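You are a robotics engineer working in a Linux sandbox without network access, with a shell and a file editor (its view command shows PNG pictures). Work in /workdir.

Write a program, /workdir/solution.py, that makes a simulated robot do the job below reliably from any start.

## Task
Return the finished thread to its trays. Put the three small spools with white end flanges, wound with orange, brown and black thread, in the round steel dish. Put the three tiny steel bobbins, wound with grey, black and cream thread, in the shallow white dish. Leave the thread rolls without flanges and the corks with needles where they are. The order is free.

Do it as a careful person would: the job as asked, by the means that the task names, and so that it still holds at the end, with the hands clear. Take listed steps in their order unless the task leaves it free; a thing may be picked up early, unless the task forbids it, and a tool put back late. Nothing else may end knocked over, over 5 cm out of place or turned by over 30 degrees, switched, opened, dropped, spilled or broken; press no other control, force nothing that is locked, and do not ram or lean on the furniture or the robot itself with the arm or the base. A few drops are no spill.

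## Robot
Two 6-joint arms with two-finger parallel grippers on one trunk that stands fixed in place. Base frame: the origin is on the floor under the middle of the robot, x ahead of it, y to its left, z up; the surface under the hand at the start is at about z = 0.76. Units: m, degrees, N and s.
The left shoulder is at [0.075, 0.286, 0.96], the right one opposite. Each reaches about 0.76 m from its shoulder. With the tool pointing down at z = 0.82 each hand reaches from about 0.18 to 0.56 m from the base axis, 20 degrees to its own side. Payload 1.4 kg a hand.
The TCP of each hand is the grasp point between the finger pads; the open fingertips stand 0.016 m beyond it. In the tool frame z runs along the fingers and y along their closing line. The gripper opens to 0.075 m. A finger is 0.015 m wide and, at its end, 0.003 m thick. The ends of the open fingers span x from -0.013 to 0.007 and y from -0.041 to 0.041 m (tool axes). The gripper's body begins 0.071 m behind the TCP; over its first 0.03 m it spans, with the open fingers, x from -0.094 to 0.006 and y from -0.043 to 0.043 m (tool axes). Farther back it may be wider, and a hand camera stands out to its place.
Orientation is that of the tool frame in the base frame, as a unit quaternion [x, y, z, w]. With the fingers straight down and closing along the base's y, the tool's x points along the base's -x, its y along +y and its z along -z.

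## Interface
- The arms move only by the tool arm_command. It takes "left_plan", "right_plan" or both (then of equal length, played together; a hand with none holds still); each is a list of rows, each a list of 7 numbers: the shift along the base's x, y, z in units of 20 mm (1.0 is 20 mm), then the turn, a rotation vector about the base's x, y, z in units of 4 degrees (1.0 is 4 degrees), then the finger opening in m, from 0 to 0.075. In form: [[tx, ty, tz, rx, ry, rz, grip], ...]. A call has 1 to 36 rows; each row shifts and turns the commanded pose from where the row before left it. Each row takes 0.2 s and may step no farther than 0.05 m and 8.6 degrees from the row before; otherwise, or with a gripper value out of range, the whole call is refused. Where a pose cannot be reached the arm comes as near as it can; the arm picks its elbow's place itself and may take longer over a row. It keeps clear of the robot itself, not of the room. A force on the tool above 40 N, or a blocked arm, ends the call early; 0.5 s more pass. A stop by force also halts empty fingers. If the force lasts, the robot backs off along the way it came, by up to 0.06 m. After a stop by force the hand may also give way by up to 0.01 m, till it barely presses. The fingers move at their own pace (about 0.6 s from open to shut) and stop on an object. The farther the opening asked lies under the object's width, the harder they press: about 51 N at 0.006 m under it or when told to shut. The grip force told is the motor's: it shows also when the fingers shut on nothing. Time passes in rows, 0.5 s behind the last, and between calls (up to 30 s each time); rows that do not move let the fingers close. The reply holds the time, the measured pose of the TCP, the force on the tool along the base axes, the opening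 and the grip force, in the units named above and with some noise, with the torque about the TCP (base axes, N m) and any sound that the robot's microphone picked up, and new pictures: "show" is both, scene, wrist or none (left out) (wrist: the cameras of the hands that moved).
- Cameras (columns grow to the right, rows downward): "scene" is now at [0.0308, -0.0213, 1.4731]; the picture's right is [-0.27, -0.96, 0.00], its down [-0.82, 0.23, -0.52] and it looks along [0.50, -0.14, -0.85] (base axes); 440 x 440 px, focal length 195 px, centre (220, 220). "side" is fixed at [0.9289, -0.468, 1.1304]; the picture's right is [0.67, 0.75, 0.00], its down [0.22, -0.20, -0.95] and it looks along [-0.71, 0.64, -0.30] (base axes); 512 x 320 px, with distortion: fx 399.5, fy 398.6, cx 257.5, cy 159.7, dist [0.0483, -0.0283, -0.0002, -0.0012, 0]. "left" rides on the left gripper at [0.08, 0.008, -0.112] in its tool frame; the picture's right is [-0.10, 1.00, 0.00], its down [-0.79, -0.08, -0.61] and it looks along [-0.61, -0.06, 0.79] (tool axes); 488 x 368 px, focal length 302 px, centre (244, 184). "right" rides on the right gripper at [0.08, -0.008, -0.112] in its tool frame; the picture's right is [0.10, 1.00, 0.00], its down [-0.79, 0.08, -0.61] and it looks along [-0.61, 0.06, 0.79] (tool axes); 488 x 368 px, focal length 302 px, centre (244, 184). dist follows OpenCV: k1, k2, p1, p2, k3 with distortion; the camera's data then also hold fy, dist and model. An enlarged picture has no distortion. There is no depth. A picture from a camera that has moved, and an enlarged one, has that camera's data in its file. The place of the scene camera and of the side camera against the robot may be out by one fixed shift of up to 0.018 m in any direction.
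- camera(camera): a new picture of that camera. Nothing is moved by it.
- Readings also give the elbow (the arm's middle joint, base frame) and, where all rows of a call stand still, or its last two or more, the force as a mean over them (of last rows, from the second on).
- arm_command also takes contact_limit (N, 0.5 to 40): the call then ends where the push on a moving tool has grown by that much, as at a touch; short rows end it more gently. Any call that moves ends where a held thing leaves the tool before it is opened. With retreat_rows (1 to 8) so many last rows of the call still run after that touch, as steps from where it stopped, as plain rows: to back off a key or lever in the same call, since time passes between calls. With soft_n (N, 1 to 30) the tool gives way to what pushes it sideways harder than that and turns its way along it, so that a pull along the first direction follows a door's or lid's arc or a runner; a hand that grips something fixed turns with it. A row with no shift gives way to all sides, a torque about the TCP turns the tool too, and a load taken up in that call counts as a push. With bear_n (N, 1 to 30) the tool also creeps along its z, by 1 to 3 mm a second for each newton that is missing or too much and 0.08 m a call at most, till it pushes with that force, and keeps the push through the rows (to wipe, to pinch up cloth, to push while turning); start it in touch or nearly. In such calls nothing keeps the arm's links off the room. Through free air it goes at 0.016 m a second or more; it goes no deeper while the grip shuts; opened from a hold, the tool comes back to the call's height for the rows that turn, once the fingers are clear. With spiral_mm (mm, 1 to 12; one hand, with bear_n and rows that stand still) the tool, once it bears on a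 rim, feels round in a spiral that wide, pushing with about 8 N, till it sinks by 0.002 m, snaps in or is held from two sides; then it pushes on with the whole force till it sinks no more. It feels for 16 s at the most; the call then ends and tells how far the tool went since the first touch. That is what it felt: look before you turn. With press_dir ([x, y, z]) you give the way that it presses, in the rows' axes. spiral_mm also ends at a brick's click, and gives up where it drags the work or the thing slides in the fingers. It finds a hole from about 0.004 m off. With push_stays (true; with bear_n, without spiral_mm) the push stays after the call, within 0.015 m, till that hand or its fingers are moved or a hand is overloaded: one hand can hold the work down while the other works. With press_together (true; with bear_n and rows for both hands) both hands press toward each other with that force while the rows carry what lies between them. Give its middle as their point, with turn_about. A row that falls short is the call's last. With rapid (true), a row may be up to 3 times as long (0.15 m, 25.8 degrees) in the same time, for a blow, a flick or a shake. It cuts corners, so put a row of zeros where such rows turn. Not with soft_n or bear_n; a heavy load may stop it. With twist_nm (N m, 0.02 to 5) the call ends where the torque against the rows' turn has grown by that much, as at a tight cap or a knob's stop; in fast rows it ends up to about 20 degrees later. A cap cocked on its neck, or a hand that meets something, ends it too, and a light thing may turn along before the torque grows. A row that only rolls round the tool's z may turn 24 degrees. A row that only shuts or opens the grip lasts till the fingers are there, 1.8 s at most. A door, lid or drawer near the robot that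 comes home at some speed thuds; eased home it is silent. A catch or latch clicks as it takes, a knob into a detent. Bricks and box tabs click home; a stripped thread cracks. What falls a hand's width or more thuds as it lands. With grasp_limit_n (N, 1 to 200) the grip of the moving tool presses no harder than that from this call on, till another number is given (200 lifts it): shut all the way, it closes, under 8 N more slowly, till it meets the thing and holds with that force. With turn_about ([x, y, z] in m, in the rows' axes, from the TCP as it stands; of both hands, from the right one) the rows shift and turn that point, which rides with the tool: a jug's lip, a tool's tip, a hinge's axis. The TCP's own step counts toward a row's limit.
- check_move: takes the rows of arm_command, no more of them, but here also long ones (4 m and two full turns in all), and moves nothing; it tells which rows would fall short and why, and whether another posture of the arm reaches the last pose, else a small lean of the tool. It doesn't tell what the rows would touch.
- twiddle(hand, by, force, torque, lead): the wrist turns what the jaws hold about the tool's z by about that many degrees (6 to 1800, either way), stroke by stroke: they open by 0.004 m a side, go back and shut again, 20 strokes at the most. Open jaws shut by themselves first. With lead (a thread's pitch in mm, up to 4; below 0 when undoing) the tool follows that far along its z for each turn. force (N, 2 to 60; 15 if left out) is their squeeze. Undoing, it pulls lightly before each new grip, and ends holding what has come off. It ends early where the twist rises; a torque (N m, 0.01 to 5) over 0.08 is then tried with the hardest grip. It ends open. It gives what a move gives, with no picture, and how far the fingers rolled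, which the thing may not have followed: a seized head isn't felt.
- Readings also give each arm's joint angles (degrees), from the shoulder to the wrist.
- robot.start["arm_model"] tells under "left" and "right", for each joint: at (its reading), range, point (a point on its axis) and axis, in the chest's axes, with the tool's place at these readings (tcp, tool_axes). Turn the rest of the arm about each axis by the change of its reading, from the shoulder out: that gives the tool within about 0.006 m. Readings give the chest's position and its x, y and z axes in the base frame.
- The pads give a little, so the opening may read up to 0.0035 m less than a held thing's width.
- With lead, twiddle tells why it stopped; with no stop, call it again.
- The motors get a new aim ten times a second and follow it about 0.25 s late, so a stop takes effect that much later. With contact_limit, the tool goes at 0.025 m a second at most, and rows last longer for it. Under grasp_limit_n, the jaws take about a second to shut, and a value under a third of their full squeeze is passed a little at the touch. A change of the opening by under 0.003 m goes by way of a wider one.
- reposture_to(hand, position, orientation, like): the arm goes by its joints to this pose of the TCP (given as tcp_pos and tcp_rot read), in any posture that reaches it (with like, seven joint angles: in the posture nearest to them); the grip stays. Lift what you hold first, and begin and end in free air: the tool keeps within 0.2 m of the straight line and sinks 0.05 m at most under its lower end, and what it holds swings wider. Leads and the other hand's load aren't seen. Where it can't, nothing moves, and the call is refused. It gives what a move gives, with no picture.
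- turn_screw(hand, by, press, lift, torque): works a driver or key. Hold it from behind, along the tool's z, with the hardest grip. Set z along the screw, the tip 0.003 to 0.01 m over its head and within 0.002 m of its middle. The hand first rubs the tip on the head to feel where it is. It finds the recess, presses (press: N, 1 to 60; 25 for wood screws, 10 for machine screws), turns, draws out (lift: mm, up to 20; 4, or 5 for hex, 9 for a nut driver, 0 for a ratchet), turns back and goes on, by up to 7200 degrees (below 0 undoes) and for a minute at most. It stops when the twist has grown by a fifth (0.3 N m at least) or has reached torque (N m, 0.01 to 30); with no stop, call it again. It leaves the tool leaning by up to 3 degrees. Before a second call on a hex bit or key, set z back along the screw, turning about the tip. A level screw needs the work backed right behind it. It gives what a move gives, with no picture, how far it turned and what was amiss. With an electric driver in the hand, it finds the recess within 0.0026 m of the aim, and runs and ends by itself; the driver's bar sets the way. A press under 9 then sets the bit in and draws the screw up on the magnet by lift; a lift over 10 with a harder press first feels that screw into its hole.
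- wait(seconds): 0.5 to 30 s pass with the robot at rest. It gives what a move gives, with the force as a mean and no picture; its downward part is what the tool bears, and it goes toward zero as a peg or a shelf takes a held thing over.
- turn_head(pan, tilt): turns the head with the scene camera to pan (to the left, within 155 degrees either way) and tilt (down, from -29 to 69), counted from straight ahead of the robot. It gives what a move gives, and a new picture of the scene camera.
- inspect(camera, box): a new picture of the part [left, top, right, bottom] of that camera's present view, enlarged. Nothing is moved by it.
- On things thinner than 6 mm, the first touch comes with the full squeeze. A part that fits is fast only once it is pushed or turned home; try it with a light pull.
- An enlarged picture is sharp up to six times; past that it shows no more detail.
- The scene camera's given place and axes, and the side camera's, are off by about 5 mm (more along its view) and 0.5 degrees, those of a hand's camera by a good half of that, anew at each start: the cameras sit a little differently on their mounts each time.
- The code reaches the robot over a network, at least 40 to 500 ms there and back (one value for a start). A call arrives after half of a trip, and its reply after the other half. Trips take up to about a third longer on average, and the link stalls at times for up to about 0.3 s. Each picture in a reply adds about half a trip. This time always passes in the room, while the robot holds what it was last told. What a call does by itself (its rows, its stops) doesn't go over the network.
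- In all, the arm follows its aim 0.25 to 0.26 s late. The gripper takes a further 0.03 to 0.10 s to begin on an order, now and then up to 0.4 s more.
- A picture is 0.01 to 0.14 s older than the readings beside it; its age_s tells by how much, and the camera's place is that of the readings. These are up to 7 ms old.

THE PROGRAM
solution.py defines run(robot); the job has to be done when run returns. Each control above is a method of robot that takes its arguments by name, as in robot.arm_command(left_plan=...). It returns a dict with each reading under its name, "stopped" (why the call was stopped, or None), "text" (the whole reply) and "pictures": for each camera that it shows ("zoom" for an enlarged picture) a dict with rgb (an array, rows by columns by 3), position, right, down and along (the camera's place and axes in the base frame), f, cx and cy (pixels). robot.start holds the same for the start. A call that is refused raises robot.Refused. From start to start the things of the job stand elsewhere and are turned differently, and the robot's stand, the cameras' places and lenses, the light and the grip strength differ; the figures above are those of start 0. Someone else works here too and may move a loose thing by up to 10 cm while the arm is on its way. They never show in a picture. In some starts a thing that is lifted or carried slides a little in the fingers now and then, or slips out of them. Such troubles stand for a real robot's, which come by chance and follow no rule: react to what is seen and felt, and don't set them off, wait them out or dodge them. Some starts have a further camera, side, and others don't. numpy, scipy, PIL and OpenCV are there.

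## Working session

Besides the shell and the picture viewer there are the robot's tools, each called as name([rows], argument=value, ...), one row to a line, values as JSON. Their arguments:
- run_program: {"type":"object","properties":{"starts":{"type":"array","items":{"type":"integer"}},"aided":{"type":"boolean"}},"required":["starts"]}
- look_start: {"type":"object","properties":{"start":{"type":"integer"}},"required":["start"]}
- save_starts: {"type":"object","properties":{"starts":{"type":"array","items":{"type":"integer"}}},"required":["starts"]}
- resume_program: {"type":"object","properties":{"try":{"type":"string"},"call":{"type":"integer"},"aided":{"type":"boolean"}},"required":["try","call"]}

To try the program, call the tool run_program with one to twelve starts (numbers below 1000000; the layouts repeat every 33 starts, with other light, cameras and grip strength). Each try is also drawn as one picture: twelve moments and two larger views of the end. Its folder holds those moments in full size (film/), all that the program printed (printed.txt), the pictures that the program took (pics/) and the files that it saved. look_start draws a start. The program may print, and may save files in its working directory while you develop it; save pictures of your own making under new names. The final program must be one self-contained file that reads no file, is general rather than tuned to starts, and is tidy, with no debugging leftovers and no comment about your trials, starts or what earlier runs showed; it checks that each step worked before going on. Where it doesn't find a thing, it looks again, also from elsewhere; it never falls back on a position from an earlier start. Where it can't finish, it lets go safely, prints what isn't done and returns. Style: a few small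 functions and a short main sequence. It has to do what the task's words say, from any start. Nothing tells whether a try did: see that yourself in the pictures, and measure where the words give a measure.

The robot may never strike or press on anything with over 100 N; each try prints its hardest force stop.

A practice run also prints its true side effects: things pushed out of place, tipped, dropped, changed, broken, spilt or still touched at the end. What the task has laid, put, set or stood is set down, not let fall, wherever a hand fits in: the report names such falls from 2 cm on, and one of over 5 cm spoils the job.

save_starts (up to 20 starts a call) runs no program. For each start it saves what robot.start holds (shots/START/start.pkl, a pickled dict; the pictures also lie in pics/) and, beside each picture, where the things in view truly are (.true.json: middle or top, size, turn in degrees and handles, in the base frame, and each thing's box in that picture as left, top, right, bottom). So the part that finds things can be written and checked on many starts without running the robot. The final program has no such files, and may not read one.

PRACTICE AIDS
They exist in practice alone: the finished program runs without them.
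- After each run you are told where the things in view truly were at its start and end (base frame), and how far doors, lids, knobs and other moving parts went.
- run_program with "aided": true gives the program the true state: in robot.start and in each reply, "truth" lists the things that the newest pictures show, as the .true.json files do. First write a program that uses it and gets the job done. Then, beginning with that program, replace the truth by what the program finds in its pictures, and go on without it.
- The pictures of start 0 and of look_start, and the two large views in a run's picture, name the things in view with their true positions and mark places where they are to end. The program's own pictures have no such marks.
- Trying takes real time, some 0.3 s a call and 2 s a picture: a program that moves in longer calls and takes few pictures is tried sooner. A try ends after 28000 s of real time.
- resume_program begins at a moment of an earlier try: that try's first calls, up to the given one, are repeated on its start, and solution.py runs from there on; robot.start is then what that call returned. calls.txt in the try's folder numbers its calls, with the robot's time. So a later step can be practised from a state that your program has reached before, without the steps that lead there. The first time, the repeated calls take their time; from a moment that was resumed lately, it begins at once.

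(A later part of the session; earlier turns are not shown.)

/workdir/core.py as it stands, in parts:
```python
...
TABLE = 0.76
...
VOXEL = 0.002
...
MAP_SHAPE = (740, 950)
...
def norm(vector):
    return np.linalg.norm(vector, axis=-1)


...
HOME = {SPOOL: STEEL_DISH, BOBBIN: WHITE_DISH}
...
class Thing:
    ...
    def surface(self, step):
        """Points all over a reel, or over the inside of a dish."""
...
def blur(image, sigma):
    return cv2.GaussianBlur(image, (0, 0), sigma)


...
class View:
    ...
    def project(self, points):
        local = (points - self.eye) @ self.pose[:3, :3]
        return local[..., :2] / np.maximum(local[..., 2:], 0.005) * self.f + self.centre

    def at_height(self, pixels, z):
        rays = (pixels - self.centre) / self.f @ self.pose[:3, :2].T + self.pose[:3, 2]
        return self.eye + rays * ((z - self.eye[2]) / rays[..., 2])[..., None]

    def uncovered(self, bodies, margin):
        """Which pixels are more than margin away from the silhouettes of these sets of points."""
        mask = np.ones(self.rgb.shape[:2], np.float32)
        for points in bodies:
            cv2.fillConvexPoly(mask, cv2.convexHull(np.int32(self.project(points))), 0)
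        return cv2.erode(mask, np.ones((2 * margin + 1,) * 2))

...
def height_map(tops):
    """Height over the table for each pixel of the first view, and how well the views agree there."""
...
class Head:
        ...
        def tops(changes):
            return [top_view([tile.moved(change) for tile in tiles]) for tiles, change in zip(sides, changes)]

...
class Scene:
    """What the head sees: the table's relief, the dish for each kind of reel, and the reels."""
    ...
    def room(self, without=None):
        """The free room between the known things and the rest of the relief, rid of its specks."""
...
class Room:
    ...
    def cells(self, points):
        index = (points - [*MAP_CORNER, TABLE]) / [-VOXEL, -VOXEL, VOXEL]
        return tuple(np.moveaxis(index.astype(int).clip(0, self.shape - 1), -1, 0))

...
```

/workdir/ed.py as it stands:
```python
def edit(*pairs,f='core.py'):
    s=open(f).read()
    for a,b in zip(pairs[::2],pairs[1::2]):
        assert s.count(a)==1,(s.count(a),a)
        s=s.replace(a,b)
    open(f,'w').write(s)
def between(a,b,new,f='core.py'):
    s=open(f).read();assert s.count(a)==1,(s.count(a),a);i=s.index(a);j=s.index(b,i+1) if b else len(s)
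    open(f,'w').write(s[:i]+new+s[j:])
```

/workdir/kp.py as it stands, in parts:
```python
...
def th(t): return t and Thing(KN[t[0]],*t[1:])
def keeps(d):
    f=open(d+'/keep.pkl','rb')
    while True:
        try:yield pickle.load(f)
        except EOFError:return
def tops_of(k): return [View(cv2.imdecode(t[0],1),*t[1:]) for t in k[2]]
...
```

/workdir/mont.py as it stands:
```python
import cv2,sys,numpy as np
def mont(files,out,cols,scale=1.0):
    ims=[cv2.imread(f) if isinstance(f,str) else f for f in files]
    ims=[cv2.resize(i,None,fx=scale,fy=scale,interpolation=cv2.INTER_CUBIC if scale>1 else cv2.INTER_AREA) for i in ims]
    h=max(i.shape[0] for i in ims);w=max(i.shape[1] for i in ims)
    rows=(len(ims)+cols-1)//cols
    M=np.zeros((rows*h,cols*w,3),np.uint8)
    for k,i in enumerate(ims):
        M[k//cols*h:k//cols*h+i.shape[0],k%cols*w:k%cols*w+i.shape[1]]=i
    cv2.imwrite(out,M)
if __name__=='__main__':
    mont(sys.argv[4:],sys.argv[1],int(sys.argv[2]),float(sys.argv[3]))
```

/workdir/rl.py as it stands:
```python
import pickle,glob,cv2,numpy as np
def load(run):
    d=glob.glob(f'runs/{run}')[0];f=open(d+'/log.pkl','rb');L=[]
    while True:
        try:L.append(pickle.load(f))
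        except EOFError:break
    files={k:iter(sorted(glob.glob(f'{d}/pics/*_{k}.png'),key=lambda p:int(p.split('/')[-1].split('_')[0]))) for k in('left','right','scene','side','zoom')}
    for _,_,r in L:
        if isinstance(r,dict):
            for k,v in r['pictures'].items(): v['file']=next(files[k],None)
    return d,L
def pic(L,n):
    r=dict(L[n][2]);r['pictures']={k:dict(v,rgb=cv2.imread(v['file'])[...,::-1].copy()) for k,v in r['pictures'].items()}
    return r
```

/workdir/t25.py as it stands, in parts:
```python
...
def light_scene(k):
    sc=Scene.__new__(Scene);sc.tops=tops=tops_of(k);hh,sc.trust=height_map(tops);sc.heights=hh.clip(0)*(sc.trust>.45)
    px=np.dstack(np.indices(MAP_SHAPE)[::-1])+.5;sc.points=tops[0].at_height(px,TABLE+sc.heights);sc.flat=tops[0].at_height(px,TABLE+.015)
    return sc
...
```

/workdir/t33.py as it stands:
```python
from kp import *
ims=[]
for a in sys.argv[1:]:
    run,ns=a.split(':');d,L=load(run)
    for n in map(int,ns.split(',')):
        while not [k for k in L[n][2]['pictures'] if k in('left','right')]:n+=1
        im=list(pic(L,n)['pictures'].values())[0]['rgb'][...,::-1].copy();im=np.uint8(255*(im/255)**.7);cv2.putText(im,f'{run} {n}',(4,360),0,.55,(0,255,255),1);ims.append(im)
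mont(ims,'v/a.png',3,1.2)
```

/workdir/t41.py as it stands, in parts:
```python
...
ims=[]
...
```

View /workdir/runs/018_start3/film.png

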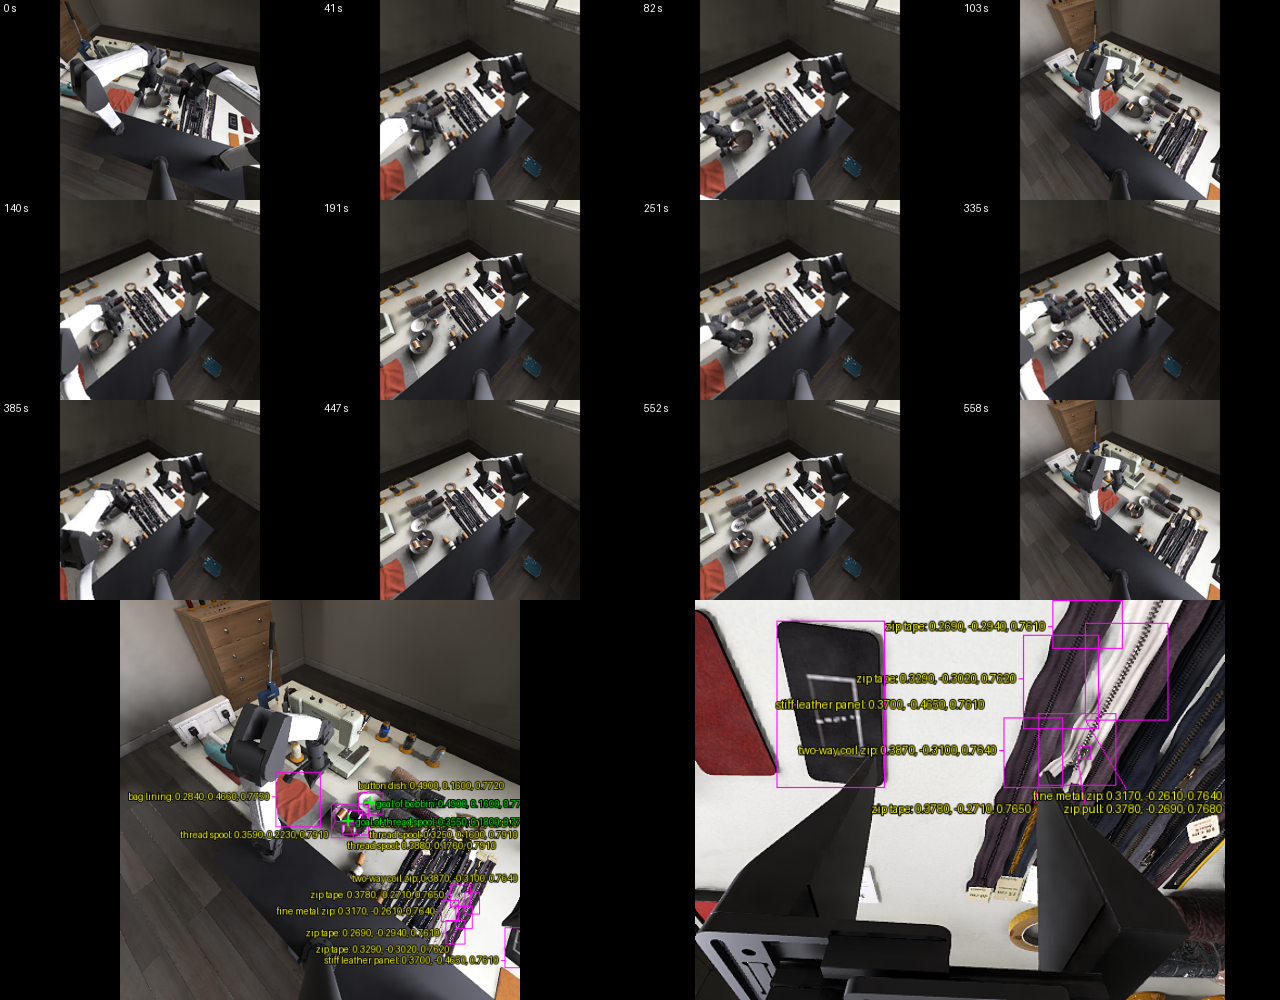

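```bash
cd /workdir && cat t41.py; cat > t45.py <<'EOF'
"""run x0 x1 y0 y1: crops of all top views"""
from kp import *
d,L=load(sys.argv[1]);x0,x1,y0,y1=map(float,sys.argv[2:6]);ims=[]
for k in keeps(d):
    if k[0]=='scene':
        t=tops_of(k)[0];a,b=t.project(np.array([[x1,y1,TABLE],[x0,y0,TABLE]])).astype(int).clip(0)
        im=cv2.resize(t.rgb[a[1]:b[1],a[0]:b[0],::-1],None,fx=1.3,fy=1.3,interpolation=cv2.INTER_CUBIC);cv2.putText(im,str(k[1]),(4,20),0,.6,(0,255,255),2);ims.append(im)
while len(ims)%4: ims.append(ims[0]*0)
cv2.imwrite('v/a.png',np.vstack([np.hstack(ims[i:i+4]) for i in range(0,len(ims),4)]))
last={}
for n,(name,kw,r) in enumerate(L):
    for t in (r.get('truth',[]) if isinstance(r,dict) else []):
        if 'cork' in t['name']:
            c=np.array(t['centre'])
            if t['name'] not in last or norm(c-last[t['name']])>.001: print(n,t['name'],c*1e3,t['yaw'],t.get('tilt'));last[t['name']]=c
EOF
python t45.py 018_start3 0.16 0.40 -0.11 0.09
```

```text
from kp import *
ims=[]
for a in sys.argv[1:]:
    run,ii=a.split(':');S=[k for k in keeps('runs/'+run) if k[0]=='scene']
    for i in ii.split(','):
        k=S[int(i)];t=tops_of(k)[0];c=S[0][3][1][1];p=t.project(c+[-.09,-.14,0]).astype(int)
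        im=cv2.getRectSubPix(t.rgb[...,::-1].copy(),(400,330),(float(p[0]),float(p[1])));im=cv2.resize(im,None,fx=1.6,fy=1.6,interpolation=cv2.INTER_CUBIC)
        cv2.putText(im,f'{run} {k[1]}',(4,20),0,.6,(0,0,255),2);ims.append(im)
mont(ims,'v/a.png',3)
21 plain needle cork [267.   0. 774.] 52.0 90
```

View /workdir/v/a.png

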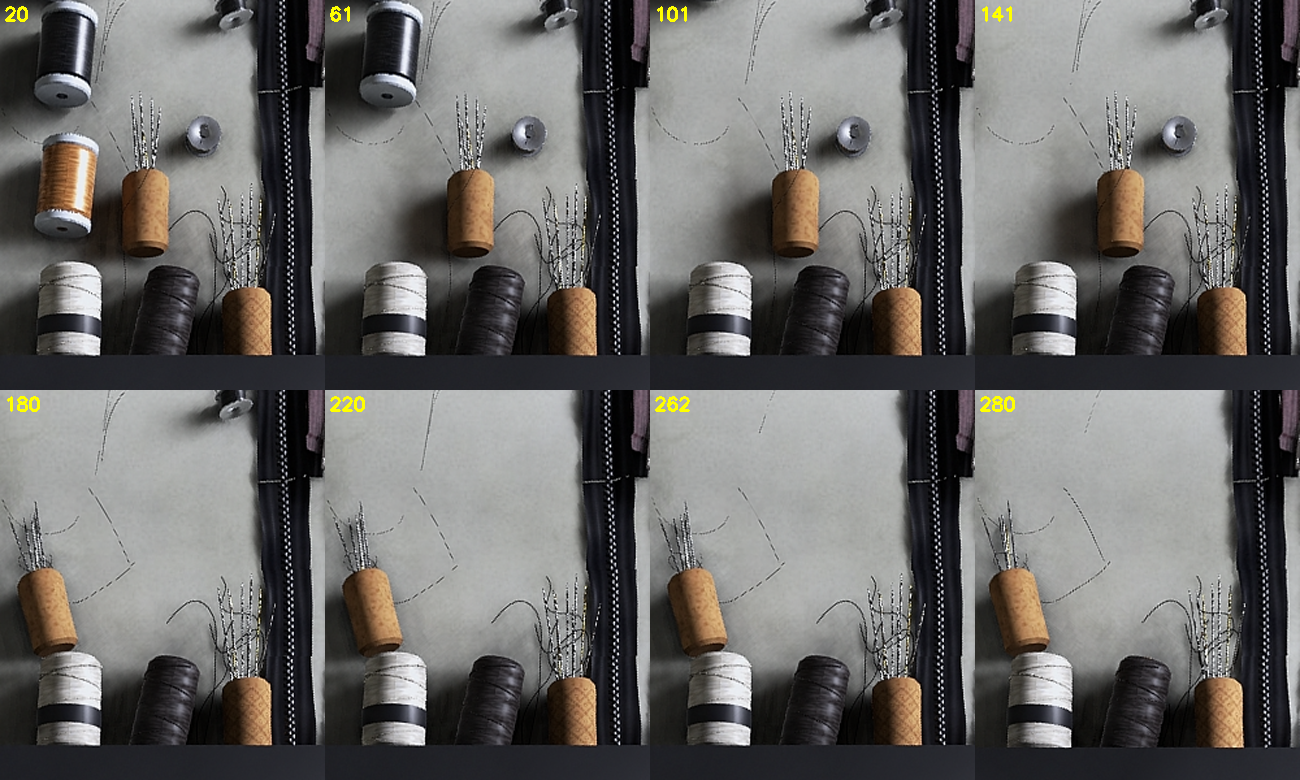

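```bash
cd /workdir && cat t25.py | head -30; cat > t46.py <<'EOF'
"""run:sceneindex ... : picture, raw heights, relief around the needles"""
from kp import *
rows=[]
for a in sys.argv[1:]:
    run,i=a.split(':');S=[k for k in keeps('runs/'+run) if k[0]=='scene'];k=S[int(i)]
    sc=Scene(tops_of(k),tops_of(S[0])[0]);t=sc.tops[0];c=S[0][3][0][1]+[-.04,-.2,0]
    p=t.project(np.r_[c[:2],TABLE]).astype(int);sl=np.s_[p[1]-110:p[1]+110,p[0]-110:p[0]+110]
    raw,trust=height_map(sc.tops);room=sc.room()
    g=t.at_height(np.dstack(np.indices(MAP_SHAPE)[::-1])+.5,TABLE+.015);rel=room.relief[room.cells(g)[:2]]
    col=lambda h:cv2.applyColorMap(np.uint8(np.clip(h/.04*255,0,255)),cv2.COLORMAP_TURBO)
    rows.append(np.hstack([t.rgb[sl][...,::-1],col(sc.heights)[sl],col(trust*.04)[sl],col(rel)[sl]]))
cv2.imwrite('v/b.png',cv2.resize(np.vstack(rows),None,fx=1.5,fy=1.5))
EOF
python t46.py 018_start3:3 018_start29:0 018_start25:0 018_start17:0; python t33.py 018_start3:144,146,148,154
```

```text
"""Cache the prior and located view of every aim, with the truth."""
from kp import *
cv2.setNumThreads(1)
def light_scene(k):
    sc=Scene.__new__(Scene);sc.tops=tops=tops_of(k);hh,sc.trust=height_map(tops);sc.heights=hh.clip(0)*(sc.trust>.45)
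    px=np.dstack(np.indices(MAP_SHAPE)[::-1])+.5;sc.points=tops[0].at_height(px,TABLE+sc.heights);sc.flat=tops[0].at_height(px,TABLE+.015)
    return sc
if __name__=='__main__':
  for run in sys.argv[1:]:
    last=None;out=[];d,L=load(run)
    for n,k,h,t in aims(run):
        if k is not last: sc,last=light_scene(k),k
        v=view_of(h);sc.counts=None
        try: w=sc.located(v)[0].pose
        except Trouble: w=None
        T=[(x.kind.name,x.centre,x.axis) for x in truth(L,n,n)]
        ld=h.load and (h.load.kind.name,h.load.centre,h.load.axis)
        out.append(dict(run=run,n=n,img=cv2.imencode('.png',v.rgb)[1],pose=v.pose,f=v.f,c=v.centre,clear=np.uint8(v.clear),located=w,counts=sc.counts,hand=h.pose,mount=h.mount,width=h.width,side=h.side,thing=(t.kind.name,t.centre,t.axis),things=k[3],load=ld,truth=T))
    pickle.dump(out,open(f'runs/{run}/aims.pkl','wb'))
```

View /workdir/v/b.png

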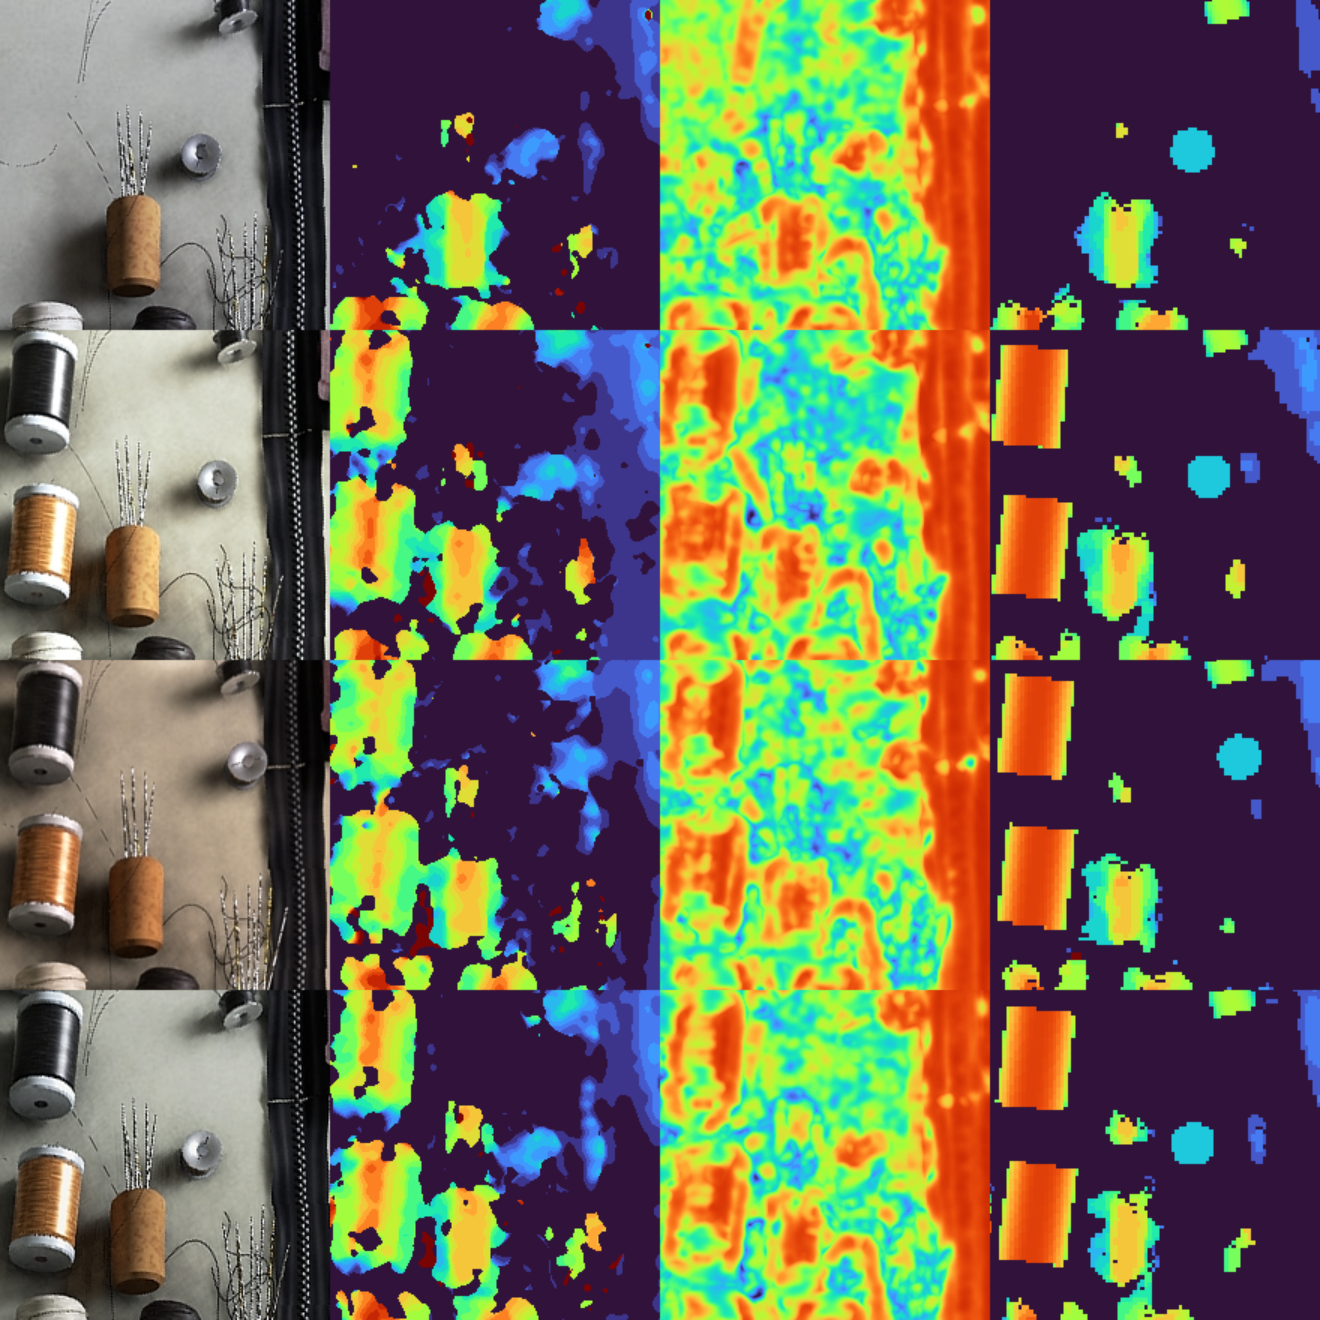

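View /workdir/v/a.png

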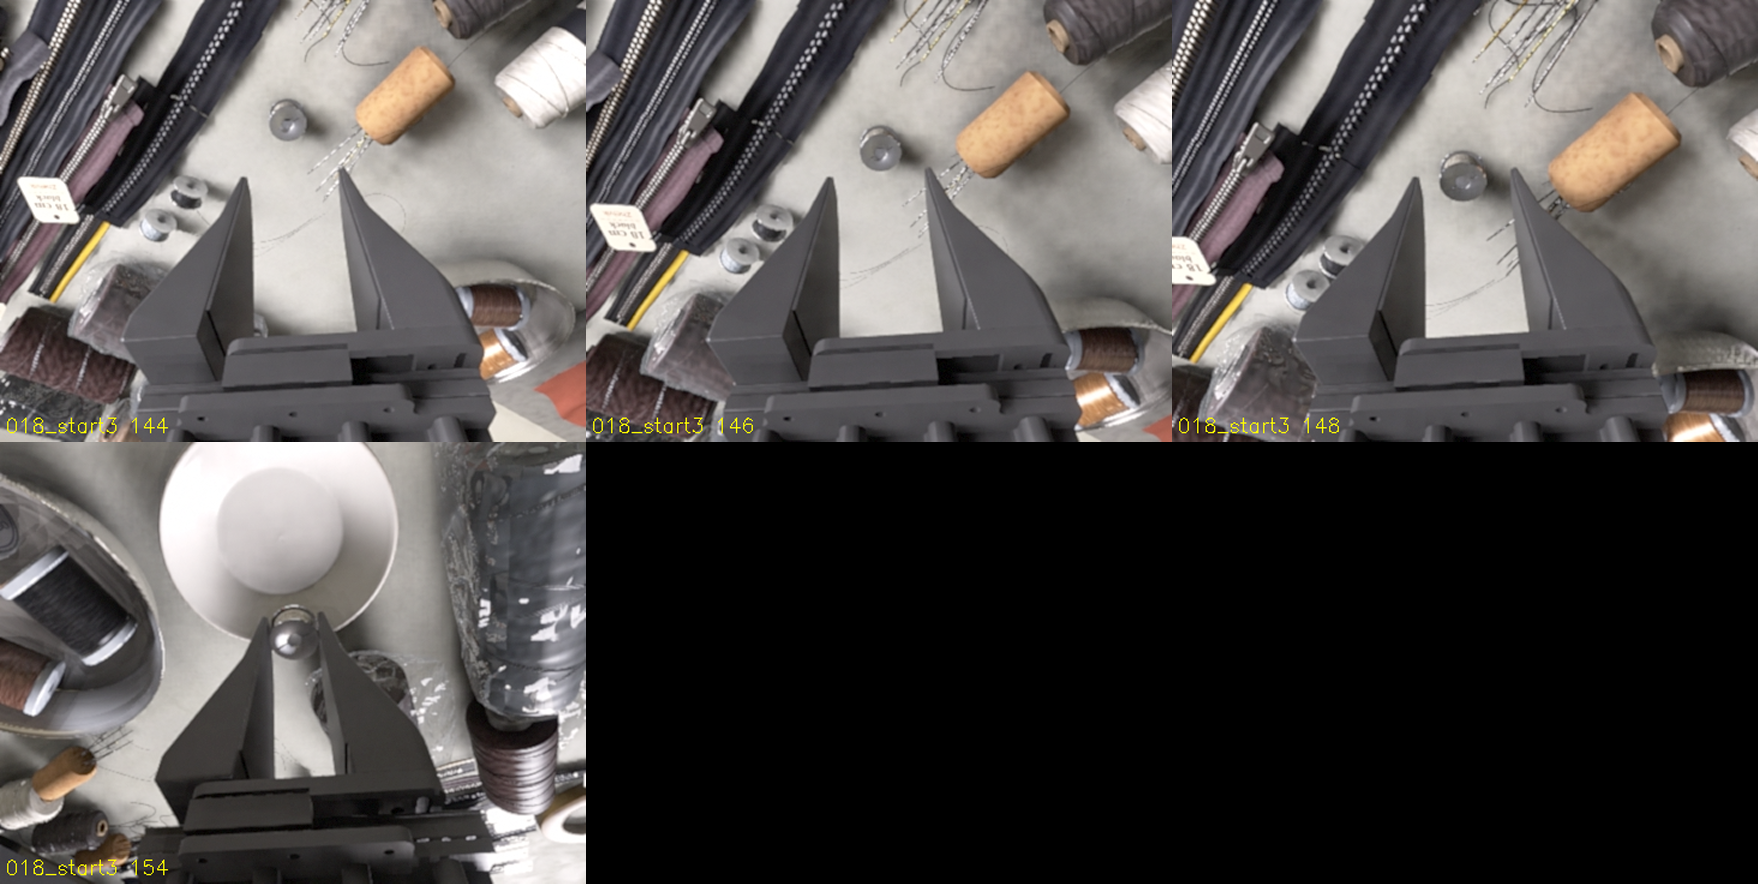

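```bash
cd /workdir && cat > t47.py <<'EOF'
from t25 import *
rows=[]
for a in sys.argv[1:]:
    run,i=a.split(':');S=[k for k in keeps('runs/'+run) if k[0]=='scene'];k=S[int(i)]
    sc=light_scene(k);t=sc.tops[0];c=S[0][3][0][1]+[.02,-.15,0]
    p=t.project(np.r_[c[:2],TABLE]).astype(int);sl=np.s_[p[1]-200:p[1]+200,p[0]-200:p[0]+200]
    grey = np.log(t.rgb.mean(axis=2, dtype=np.float32) + 20);detail = blur(grey, 0.8) - blur(grey, 3);con=np.sqrt(blur(detail**2,3))
    col=lambda h:cv2.applyColorMap(np.uint8(np.clip(h*255,0,255)),cv2.COLORMAP_TURBO)
    m=con*(0.8-sc.trust).clip(0)
    im=t.rgb[...,::-1].copy();mask=ndimage.percentile_filter(np.uint8(m>.012)[::2,::2],33,7)
    cv2.drawContours(im,[2*c for c in cv2.findContours(mask,cv2.RETR_LIST,cv2.CHAIN_APPROX_SIMPLE)[0]],-1,(0,0,255),1)
    rows.append(np.hstack([im[sl],col(m/.04)[sl]]))
cv2.imwrite('v/b.png',np.vstack([np.hstack(rows[i:i+2]) for i in range(0,len(rows),2)]))
EOF
python t47.py 018_start3:3 018_start29:0 018_start25:0 018_start17:3 018_start21:0 018_start28:3
```

```text
(no output)
```

View /workdir/v/b.png

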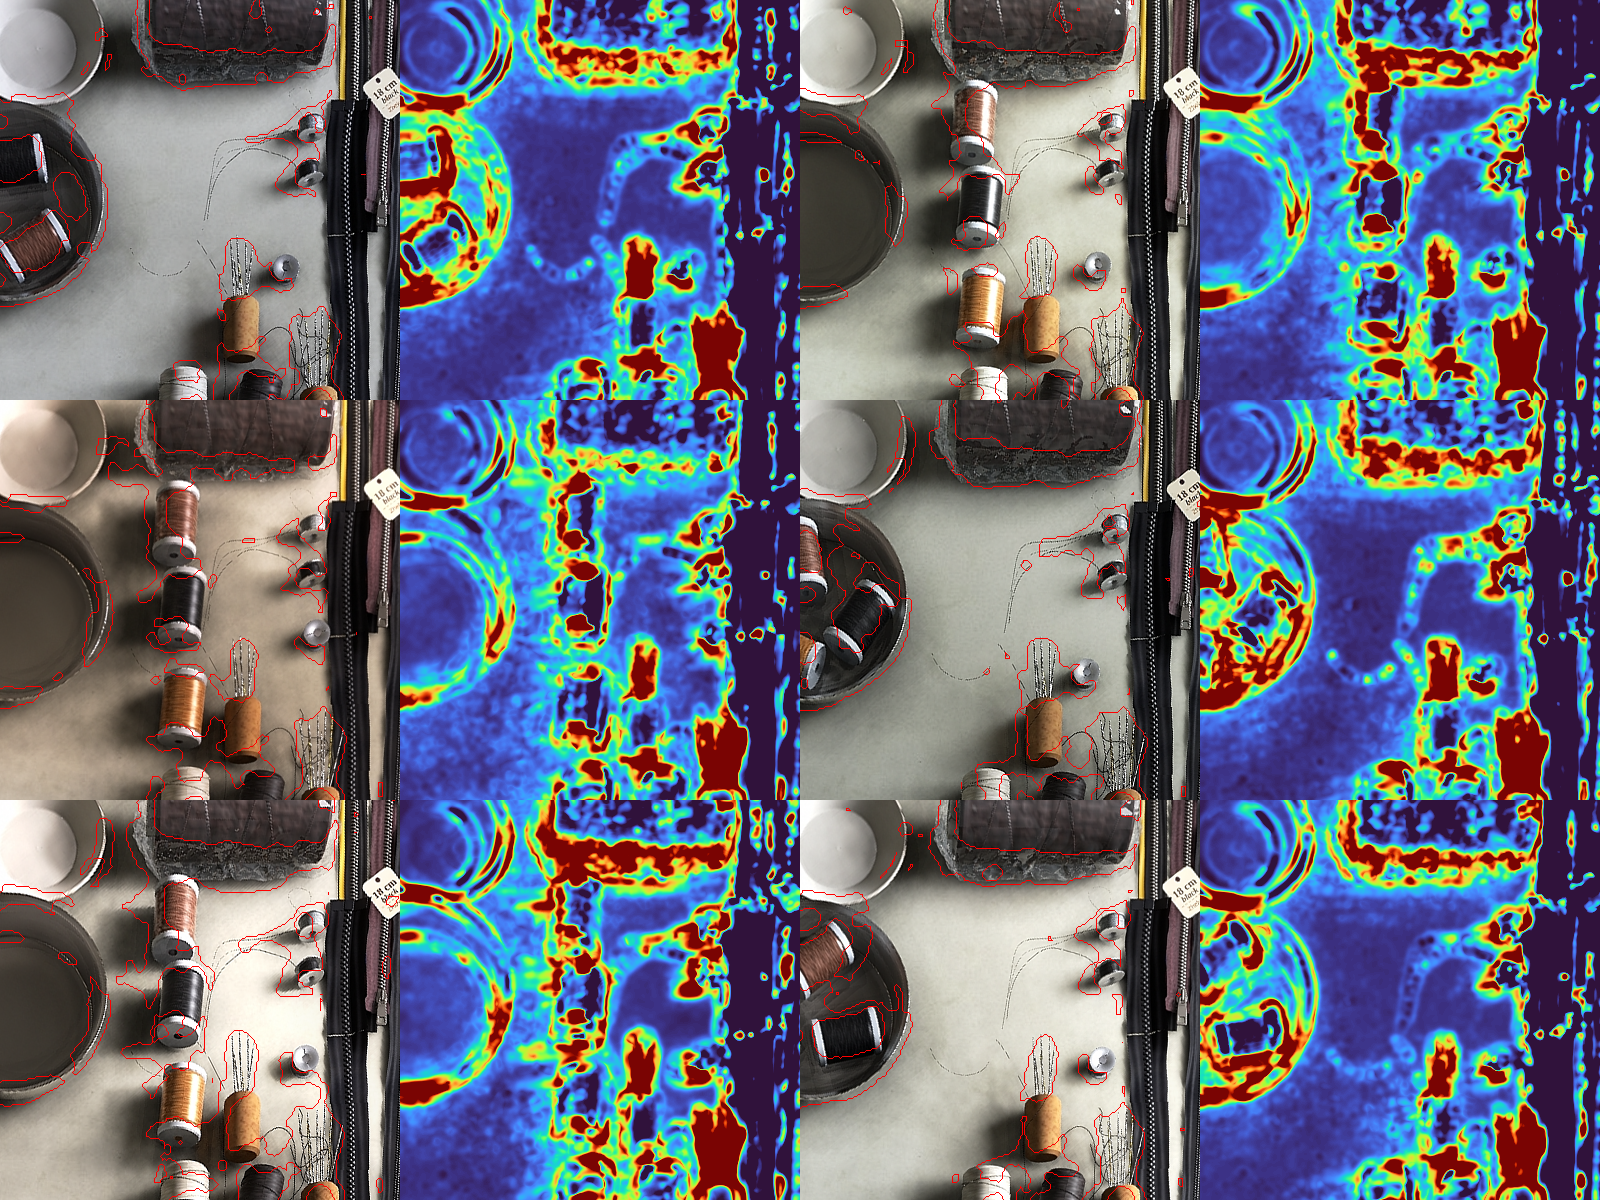

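```bash
cd /workdir && cat > e20.py <<'EOF'
from ed import *
between('def texture(rgb):','@dataclass\nclass View','''def detail(rgb):
    grey = np.log(rgb.mean(axis=2, dtype=np.float32) + 20)
    return blur(grey, 0.8) - blur(grey, 3)


def contrast(rgb):
    return np.sqrt(blur(detail(rgb) ** 2, 3) + 0.015 ** 2)


def texture(rgb):
    """Fine detail at even contrast, whatever the exposure."""
    return detail(rgb) / contrast(rgb)


''')
between('''        """The free room between the known things''','''        solid = heights''','''        """The free room between the known things and the rest of the relief, rid of its specks.
        Strong detail that fits no single height, like a bunch of needles, counts as solid."""
        surfaces = {thing: thing.surface(VOXEL / 2) for thing in (*self.dishes.values(), *self.reels, without) if thing}
        tangled = contrast(self.tops[0].rgb) * (0.8 - self.trust) > 0.023
        heights = np.maximum(self.heights, 0.027 * tangled) * self.tops[0].uncovered(surfaces.values(), 4)
        heights = ndimage.percentile_filter(heights[::2, ::2], 33, 7)
''')
EOF
python e20.py; cat > t48.py <<'EOF'
from t25 import *
from multiprocessing import Pool
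def job(a):
    run,i=a.split(':');S=[k for k in keeps('runs/'+run) if k[0]=='scene'];k=S[min(int(i),len(S)-1)]
    sc=light_scene(k);t=sc.tops[0];c=S[0][3][0][1]+[0,-.18,0];T=[th(x) for x in k[3]];sc.dishes=dict(zip(HOME,T[:2]));sc.reels=T[2:]
    p=t.project(np.r_[c[:2],TABLE]).astype(int);sl=np.s_[p[1]-150:p[1]+150,p[0]-110:p[0]+110]
    room=sc.room();g=t.at_height(np.dstack(np.indices(MAP_SHAPE)[::-1])+.5,TABLE+.025);rel=room.relief[room.cells(g)[:2]]
    im=t.rgb[...,::-1].copy()
    cv2.drawContours(im,cv2.findContours(np.uint8(rel>.022),cv2.RETR_LIST,cv2.CHAIN_APPROX_SIMPLE)[0],-1,(0,0,255),1)
    im=im[sl].copy();cv2.putText(im,a[4:],(4,20),0,.5,(0,255,255),1);return im
if __name__=='__main__':
    with Pool(2) as p: rows=p.map(job,sys.argv[1:])
    cv2.imwrite('v/b.png',np.vstack([np.hstack(rows[i:i+7]) for i in range(0,len(rows),7)]))
EOF
python t48.py $(for s in 3 21 17 18 24; do echo 018_start$s:3; done; for s in 25 26 28 29 32; do echo 018_start$s:0; done; for s in 7 11 12 13 16 22 27 31; do echo 017_start$s:3; done) 011_start2:0 011_start4:0 011_start9:0
```

```text
(no output)
```

View /workdir/v/b.png

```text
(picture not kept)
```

```bash
cd /workdir && grep -v "shift z13[0-9] \[0. 0. 0" runs/018_start25/dev.txt | grep -v "  look\|fit spool\|fit bobbin\|fit steel" | cut -c1-190 | sed -n '/^\[1[3-9][0-9]/,$p' | head -80
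```

```text
[139 292s] SCENE (40, 58) st[358.3 126.3  21. ]U 0.71 | wh[494.4 105.   12. ]U 0.76 | sp[373.7  98.4  31. ]133/0 23.73 | sp[356.8 161.1  31. ]172/0 18.00 | sp[320.6 111.4  31. ]97/0 14.30 | 
[139 292s] GRASP left [ 347.2 -115.    18.6   59.4   -0.2    5.2] open 37 cost 3.2
[146 328s]   shift z32 [-0.5  0.1 -0.5] F [-0.7, 1.4, 0.2]
[147 329s]   shift z30 [1.2 1.5 1.1] F [-1.6, 1.6, -0.5]
[149 335s]   shift z19 [-0.7  0.6 -1.7] F [-2.8, 4.4, -0.2]
[150 337s]   grip 0.0 -> 20.4 [ 347.2 -114.2   18.2   59.5   -0.6    6. ]
[150 337s] RELEASE white dish [494.3 121.4  30.3  90.   -0.5   0.3] cost 0.4
[151 342s]   shift z75 [-1.2  0.  -0.8] F [0.6, -0.2, -0.5]
[154 350s]   fit white dish [-2.4 -3.7 -6.9] 0.70 0.64
[156 354s]   fit white dish [ 0.6 -0.3  0.4] 0.65 0.58
[156 354s]   shift z55 [-0.9  0.1  1.6] F [3.5, 0.1, -0.2]
[157 359s]   shift z30 [-0.2 -0.6  1. ] F [2.4, -0.9, 0.0]
[158 360s]   grip 29.4 -> 29.0 [493.7 120.9  31.3  90.   -0.2  -0.7]
[159 364s]   shift z88 [ 0.8  0.9 -1.3] F [6.3, -2.1, 0.7]
[160 367s]   grip 0.0 -> 0.0 [494.3 121.2  86.9  90.2  -0.   -0.5]
[179 381s] SCENE (40, 58) st[358.2 126.2  21. ]U 0.74 | wh[494.3 104.9  12. ]U 0.74 | sp[373.6  98.3  31. ]133/0 22.64 | sp[356.7 161.2  31. ]173/0 19.05 | sp[320.5 111.4  31. ]97/0 15.16 | 
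[179 381s] GRASP left [ 392.1 -103.5   21.3  -73.7    0.   -20.1] open 28 cost 0.8
[185 416s]   shift z44 [-0.2  0.7 -0.2] F [-1.1, 0.7, 1.0]
[186 417s]   shift z42 [0.7 1.2 1.7] F [-1.3, 1.5, 0.7]
[187 421s]   shift z21 [ 0.1  0.6 -0.8] F [-0.1, -0.2, 0.1]
[188 424s]   grip 0.0 -> 11.1 [ 392.7 -103.4   22.7  -73.7    0.2  -20.3]
[188 424s] RELEASE white dish [474.3 105.7  34.7  58.6  -3.7  -4.8] cost 0.3
[189 429s]   shift z80 [-0.3  0.4 -3.1] F [-0.7, 1.0, -0.1]
[192 440s]   fit white dish [-6.2 -3.8 -4.5] 0.68 0.72
[194 445s]   fit white dish [ 1.1  1.1 -0.2] 0.69 0.67
[195 448s]   shift z60 [-0.2 -0.1  0.9] F [-3.6, 1.6, -0.7]
[196 452s]   shift z35 [-0.8  0.  -0.5] F [-0.8, 0.0, 0.2]
[197 453s]   grip 20.1 -> 20.0 [474.4 105.8  33.9  58.8  -3.4  -3.9]
[198 457s]   shift z91 [-1.   1.1 -1.6] F [1.0, -0.3, -0.1]
[199 460s]   grip 0.0 -> 0.0 [471.  108.1  89.2  58.8  -3.1  -3.9]
[218 473s] SCENE (40, 58) st[358.4 126.3  21. ]U 0.75 | wh[494.3 104.8  12. ]U 0.72 | sp[373.7  98.4  31. ]133/0 24.52 | sp[356.7 161.   31. ]172/0 18.23 | sp[320.6 111.3  31. ]97/0 14.66 | 
[218 473s] GRASP right [ 429.7 -113.4   22.    92.7   -0.     1.1] open 29 cost 0.5
[225 510s]   shift z45 [-1.3 -0.8 -1.8] F [5.3, 3.4, -0.8]
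[226 511s]   shift z43 [-1.7  1.6 -0.5] F [2.2, 1.1, -0.5]
[227 515s]   shift z22 [-0.7  0.8  1. ] F [2.4, 1.6, -1.6]
[228 517s]   grip 0.0 -> 11.2 [ 429.8 -112.4   23.5   92.7    0.     1.6]
[228 517s] RELEASE white dish [472.4 105.5  36.  -66.2  20.    5.9] cost 0.9
[229 522s]   shift z81 [-1.4 -1.2 -2.7] F [-0.6, -2.0, -1.5]
[230 526s] NOTE None ["right hand out of reach, approached as far as the arm can: row 19 (row 19: the arm can't take that pose from this posture; short by 0.012 m and 5.0 degrees)"]
[231 528s] TROUBLE the right arm does not get there
[250 541s] SCENE (40, 58) st[358.3 126.2  21. ]U 0.71 | wh[494.4 104.8  12. ]U 0.73 | sp[373.7  98.2  31. ]133/0 23.54 | sp[356.8 161.1  31. ]172/0 17.29 | sp[320.6 111.3  31. ]97/0 13.64 | 
[250 541s] RELEASE white dish [472.3 105.3  36.  -65.7  20.2   6.8] cost 0.9
[250 541s]   shift z128 [0. 0. 0.] F [0.9, -0.5, -0.3]
[253 564s]   fit white dish [-1.2  1.5  0.8] 0.78 0.79
[255 568s]   fit white dish [-0.6  1.2 -0.1] 0.76 0.77
[256 572s]   shift z61 [ 1.  -0.1  2.7] F [2.8, 2.4, 0.3]
[258 578s]   shift z36 [ 1.8  2.6 -0.2] F [0.9, 1.4, 2.5]
[259 580s]   grip 20.2 -> 20.0 [475.2 108.6  37.7 -66.6  23.3   9. ]
[260 584s]   shift z91 [-11.1 -11.7 -20.8] F [0.6, 0.7, -1.3]
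[261 586s]   grip 0.0 -> 0.2 [447.5  89.7  70.2 -65.6  19.4   7.2]
[262 589s]   shift z98 [-0.5 -0.2 -0.2] F [-1.0, -1.4, -0.8]
[281 604s] SCENE (40, 58) st[358.2 126.3  20.9]U 0.75 | wh[478.8  95.9  12. ]U 0.62 | sp[373.7  98.4  31. ]133/0 22.73 | sp[356.8 161.2  31. ]172/0 17.59 | sp[320.5 111.4  31. ]97/0 14.47 | 
```

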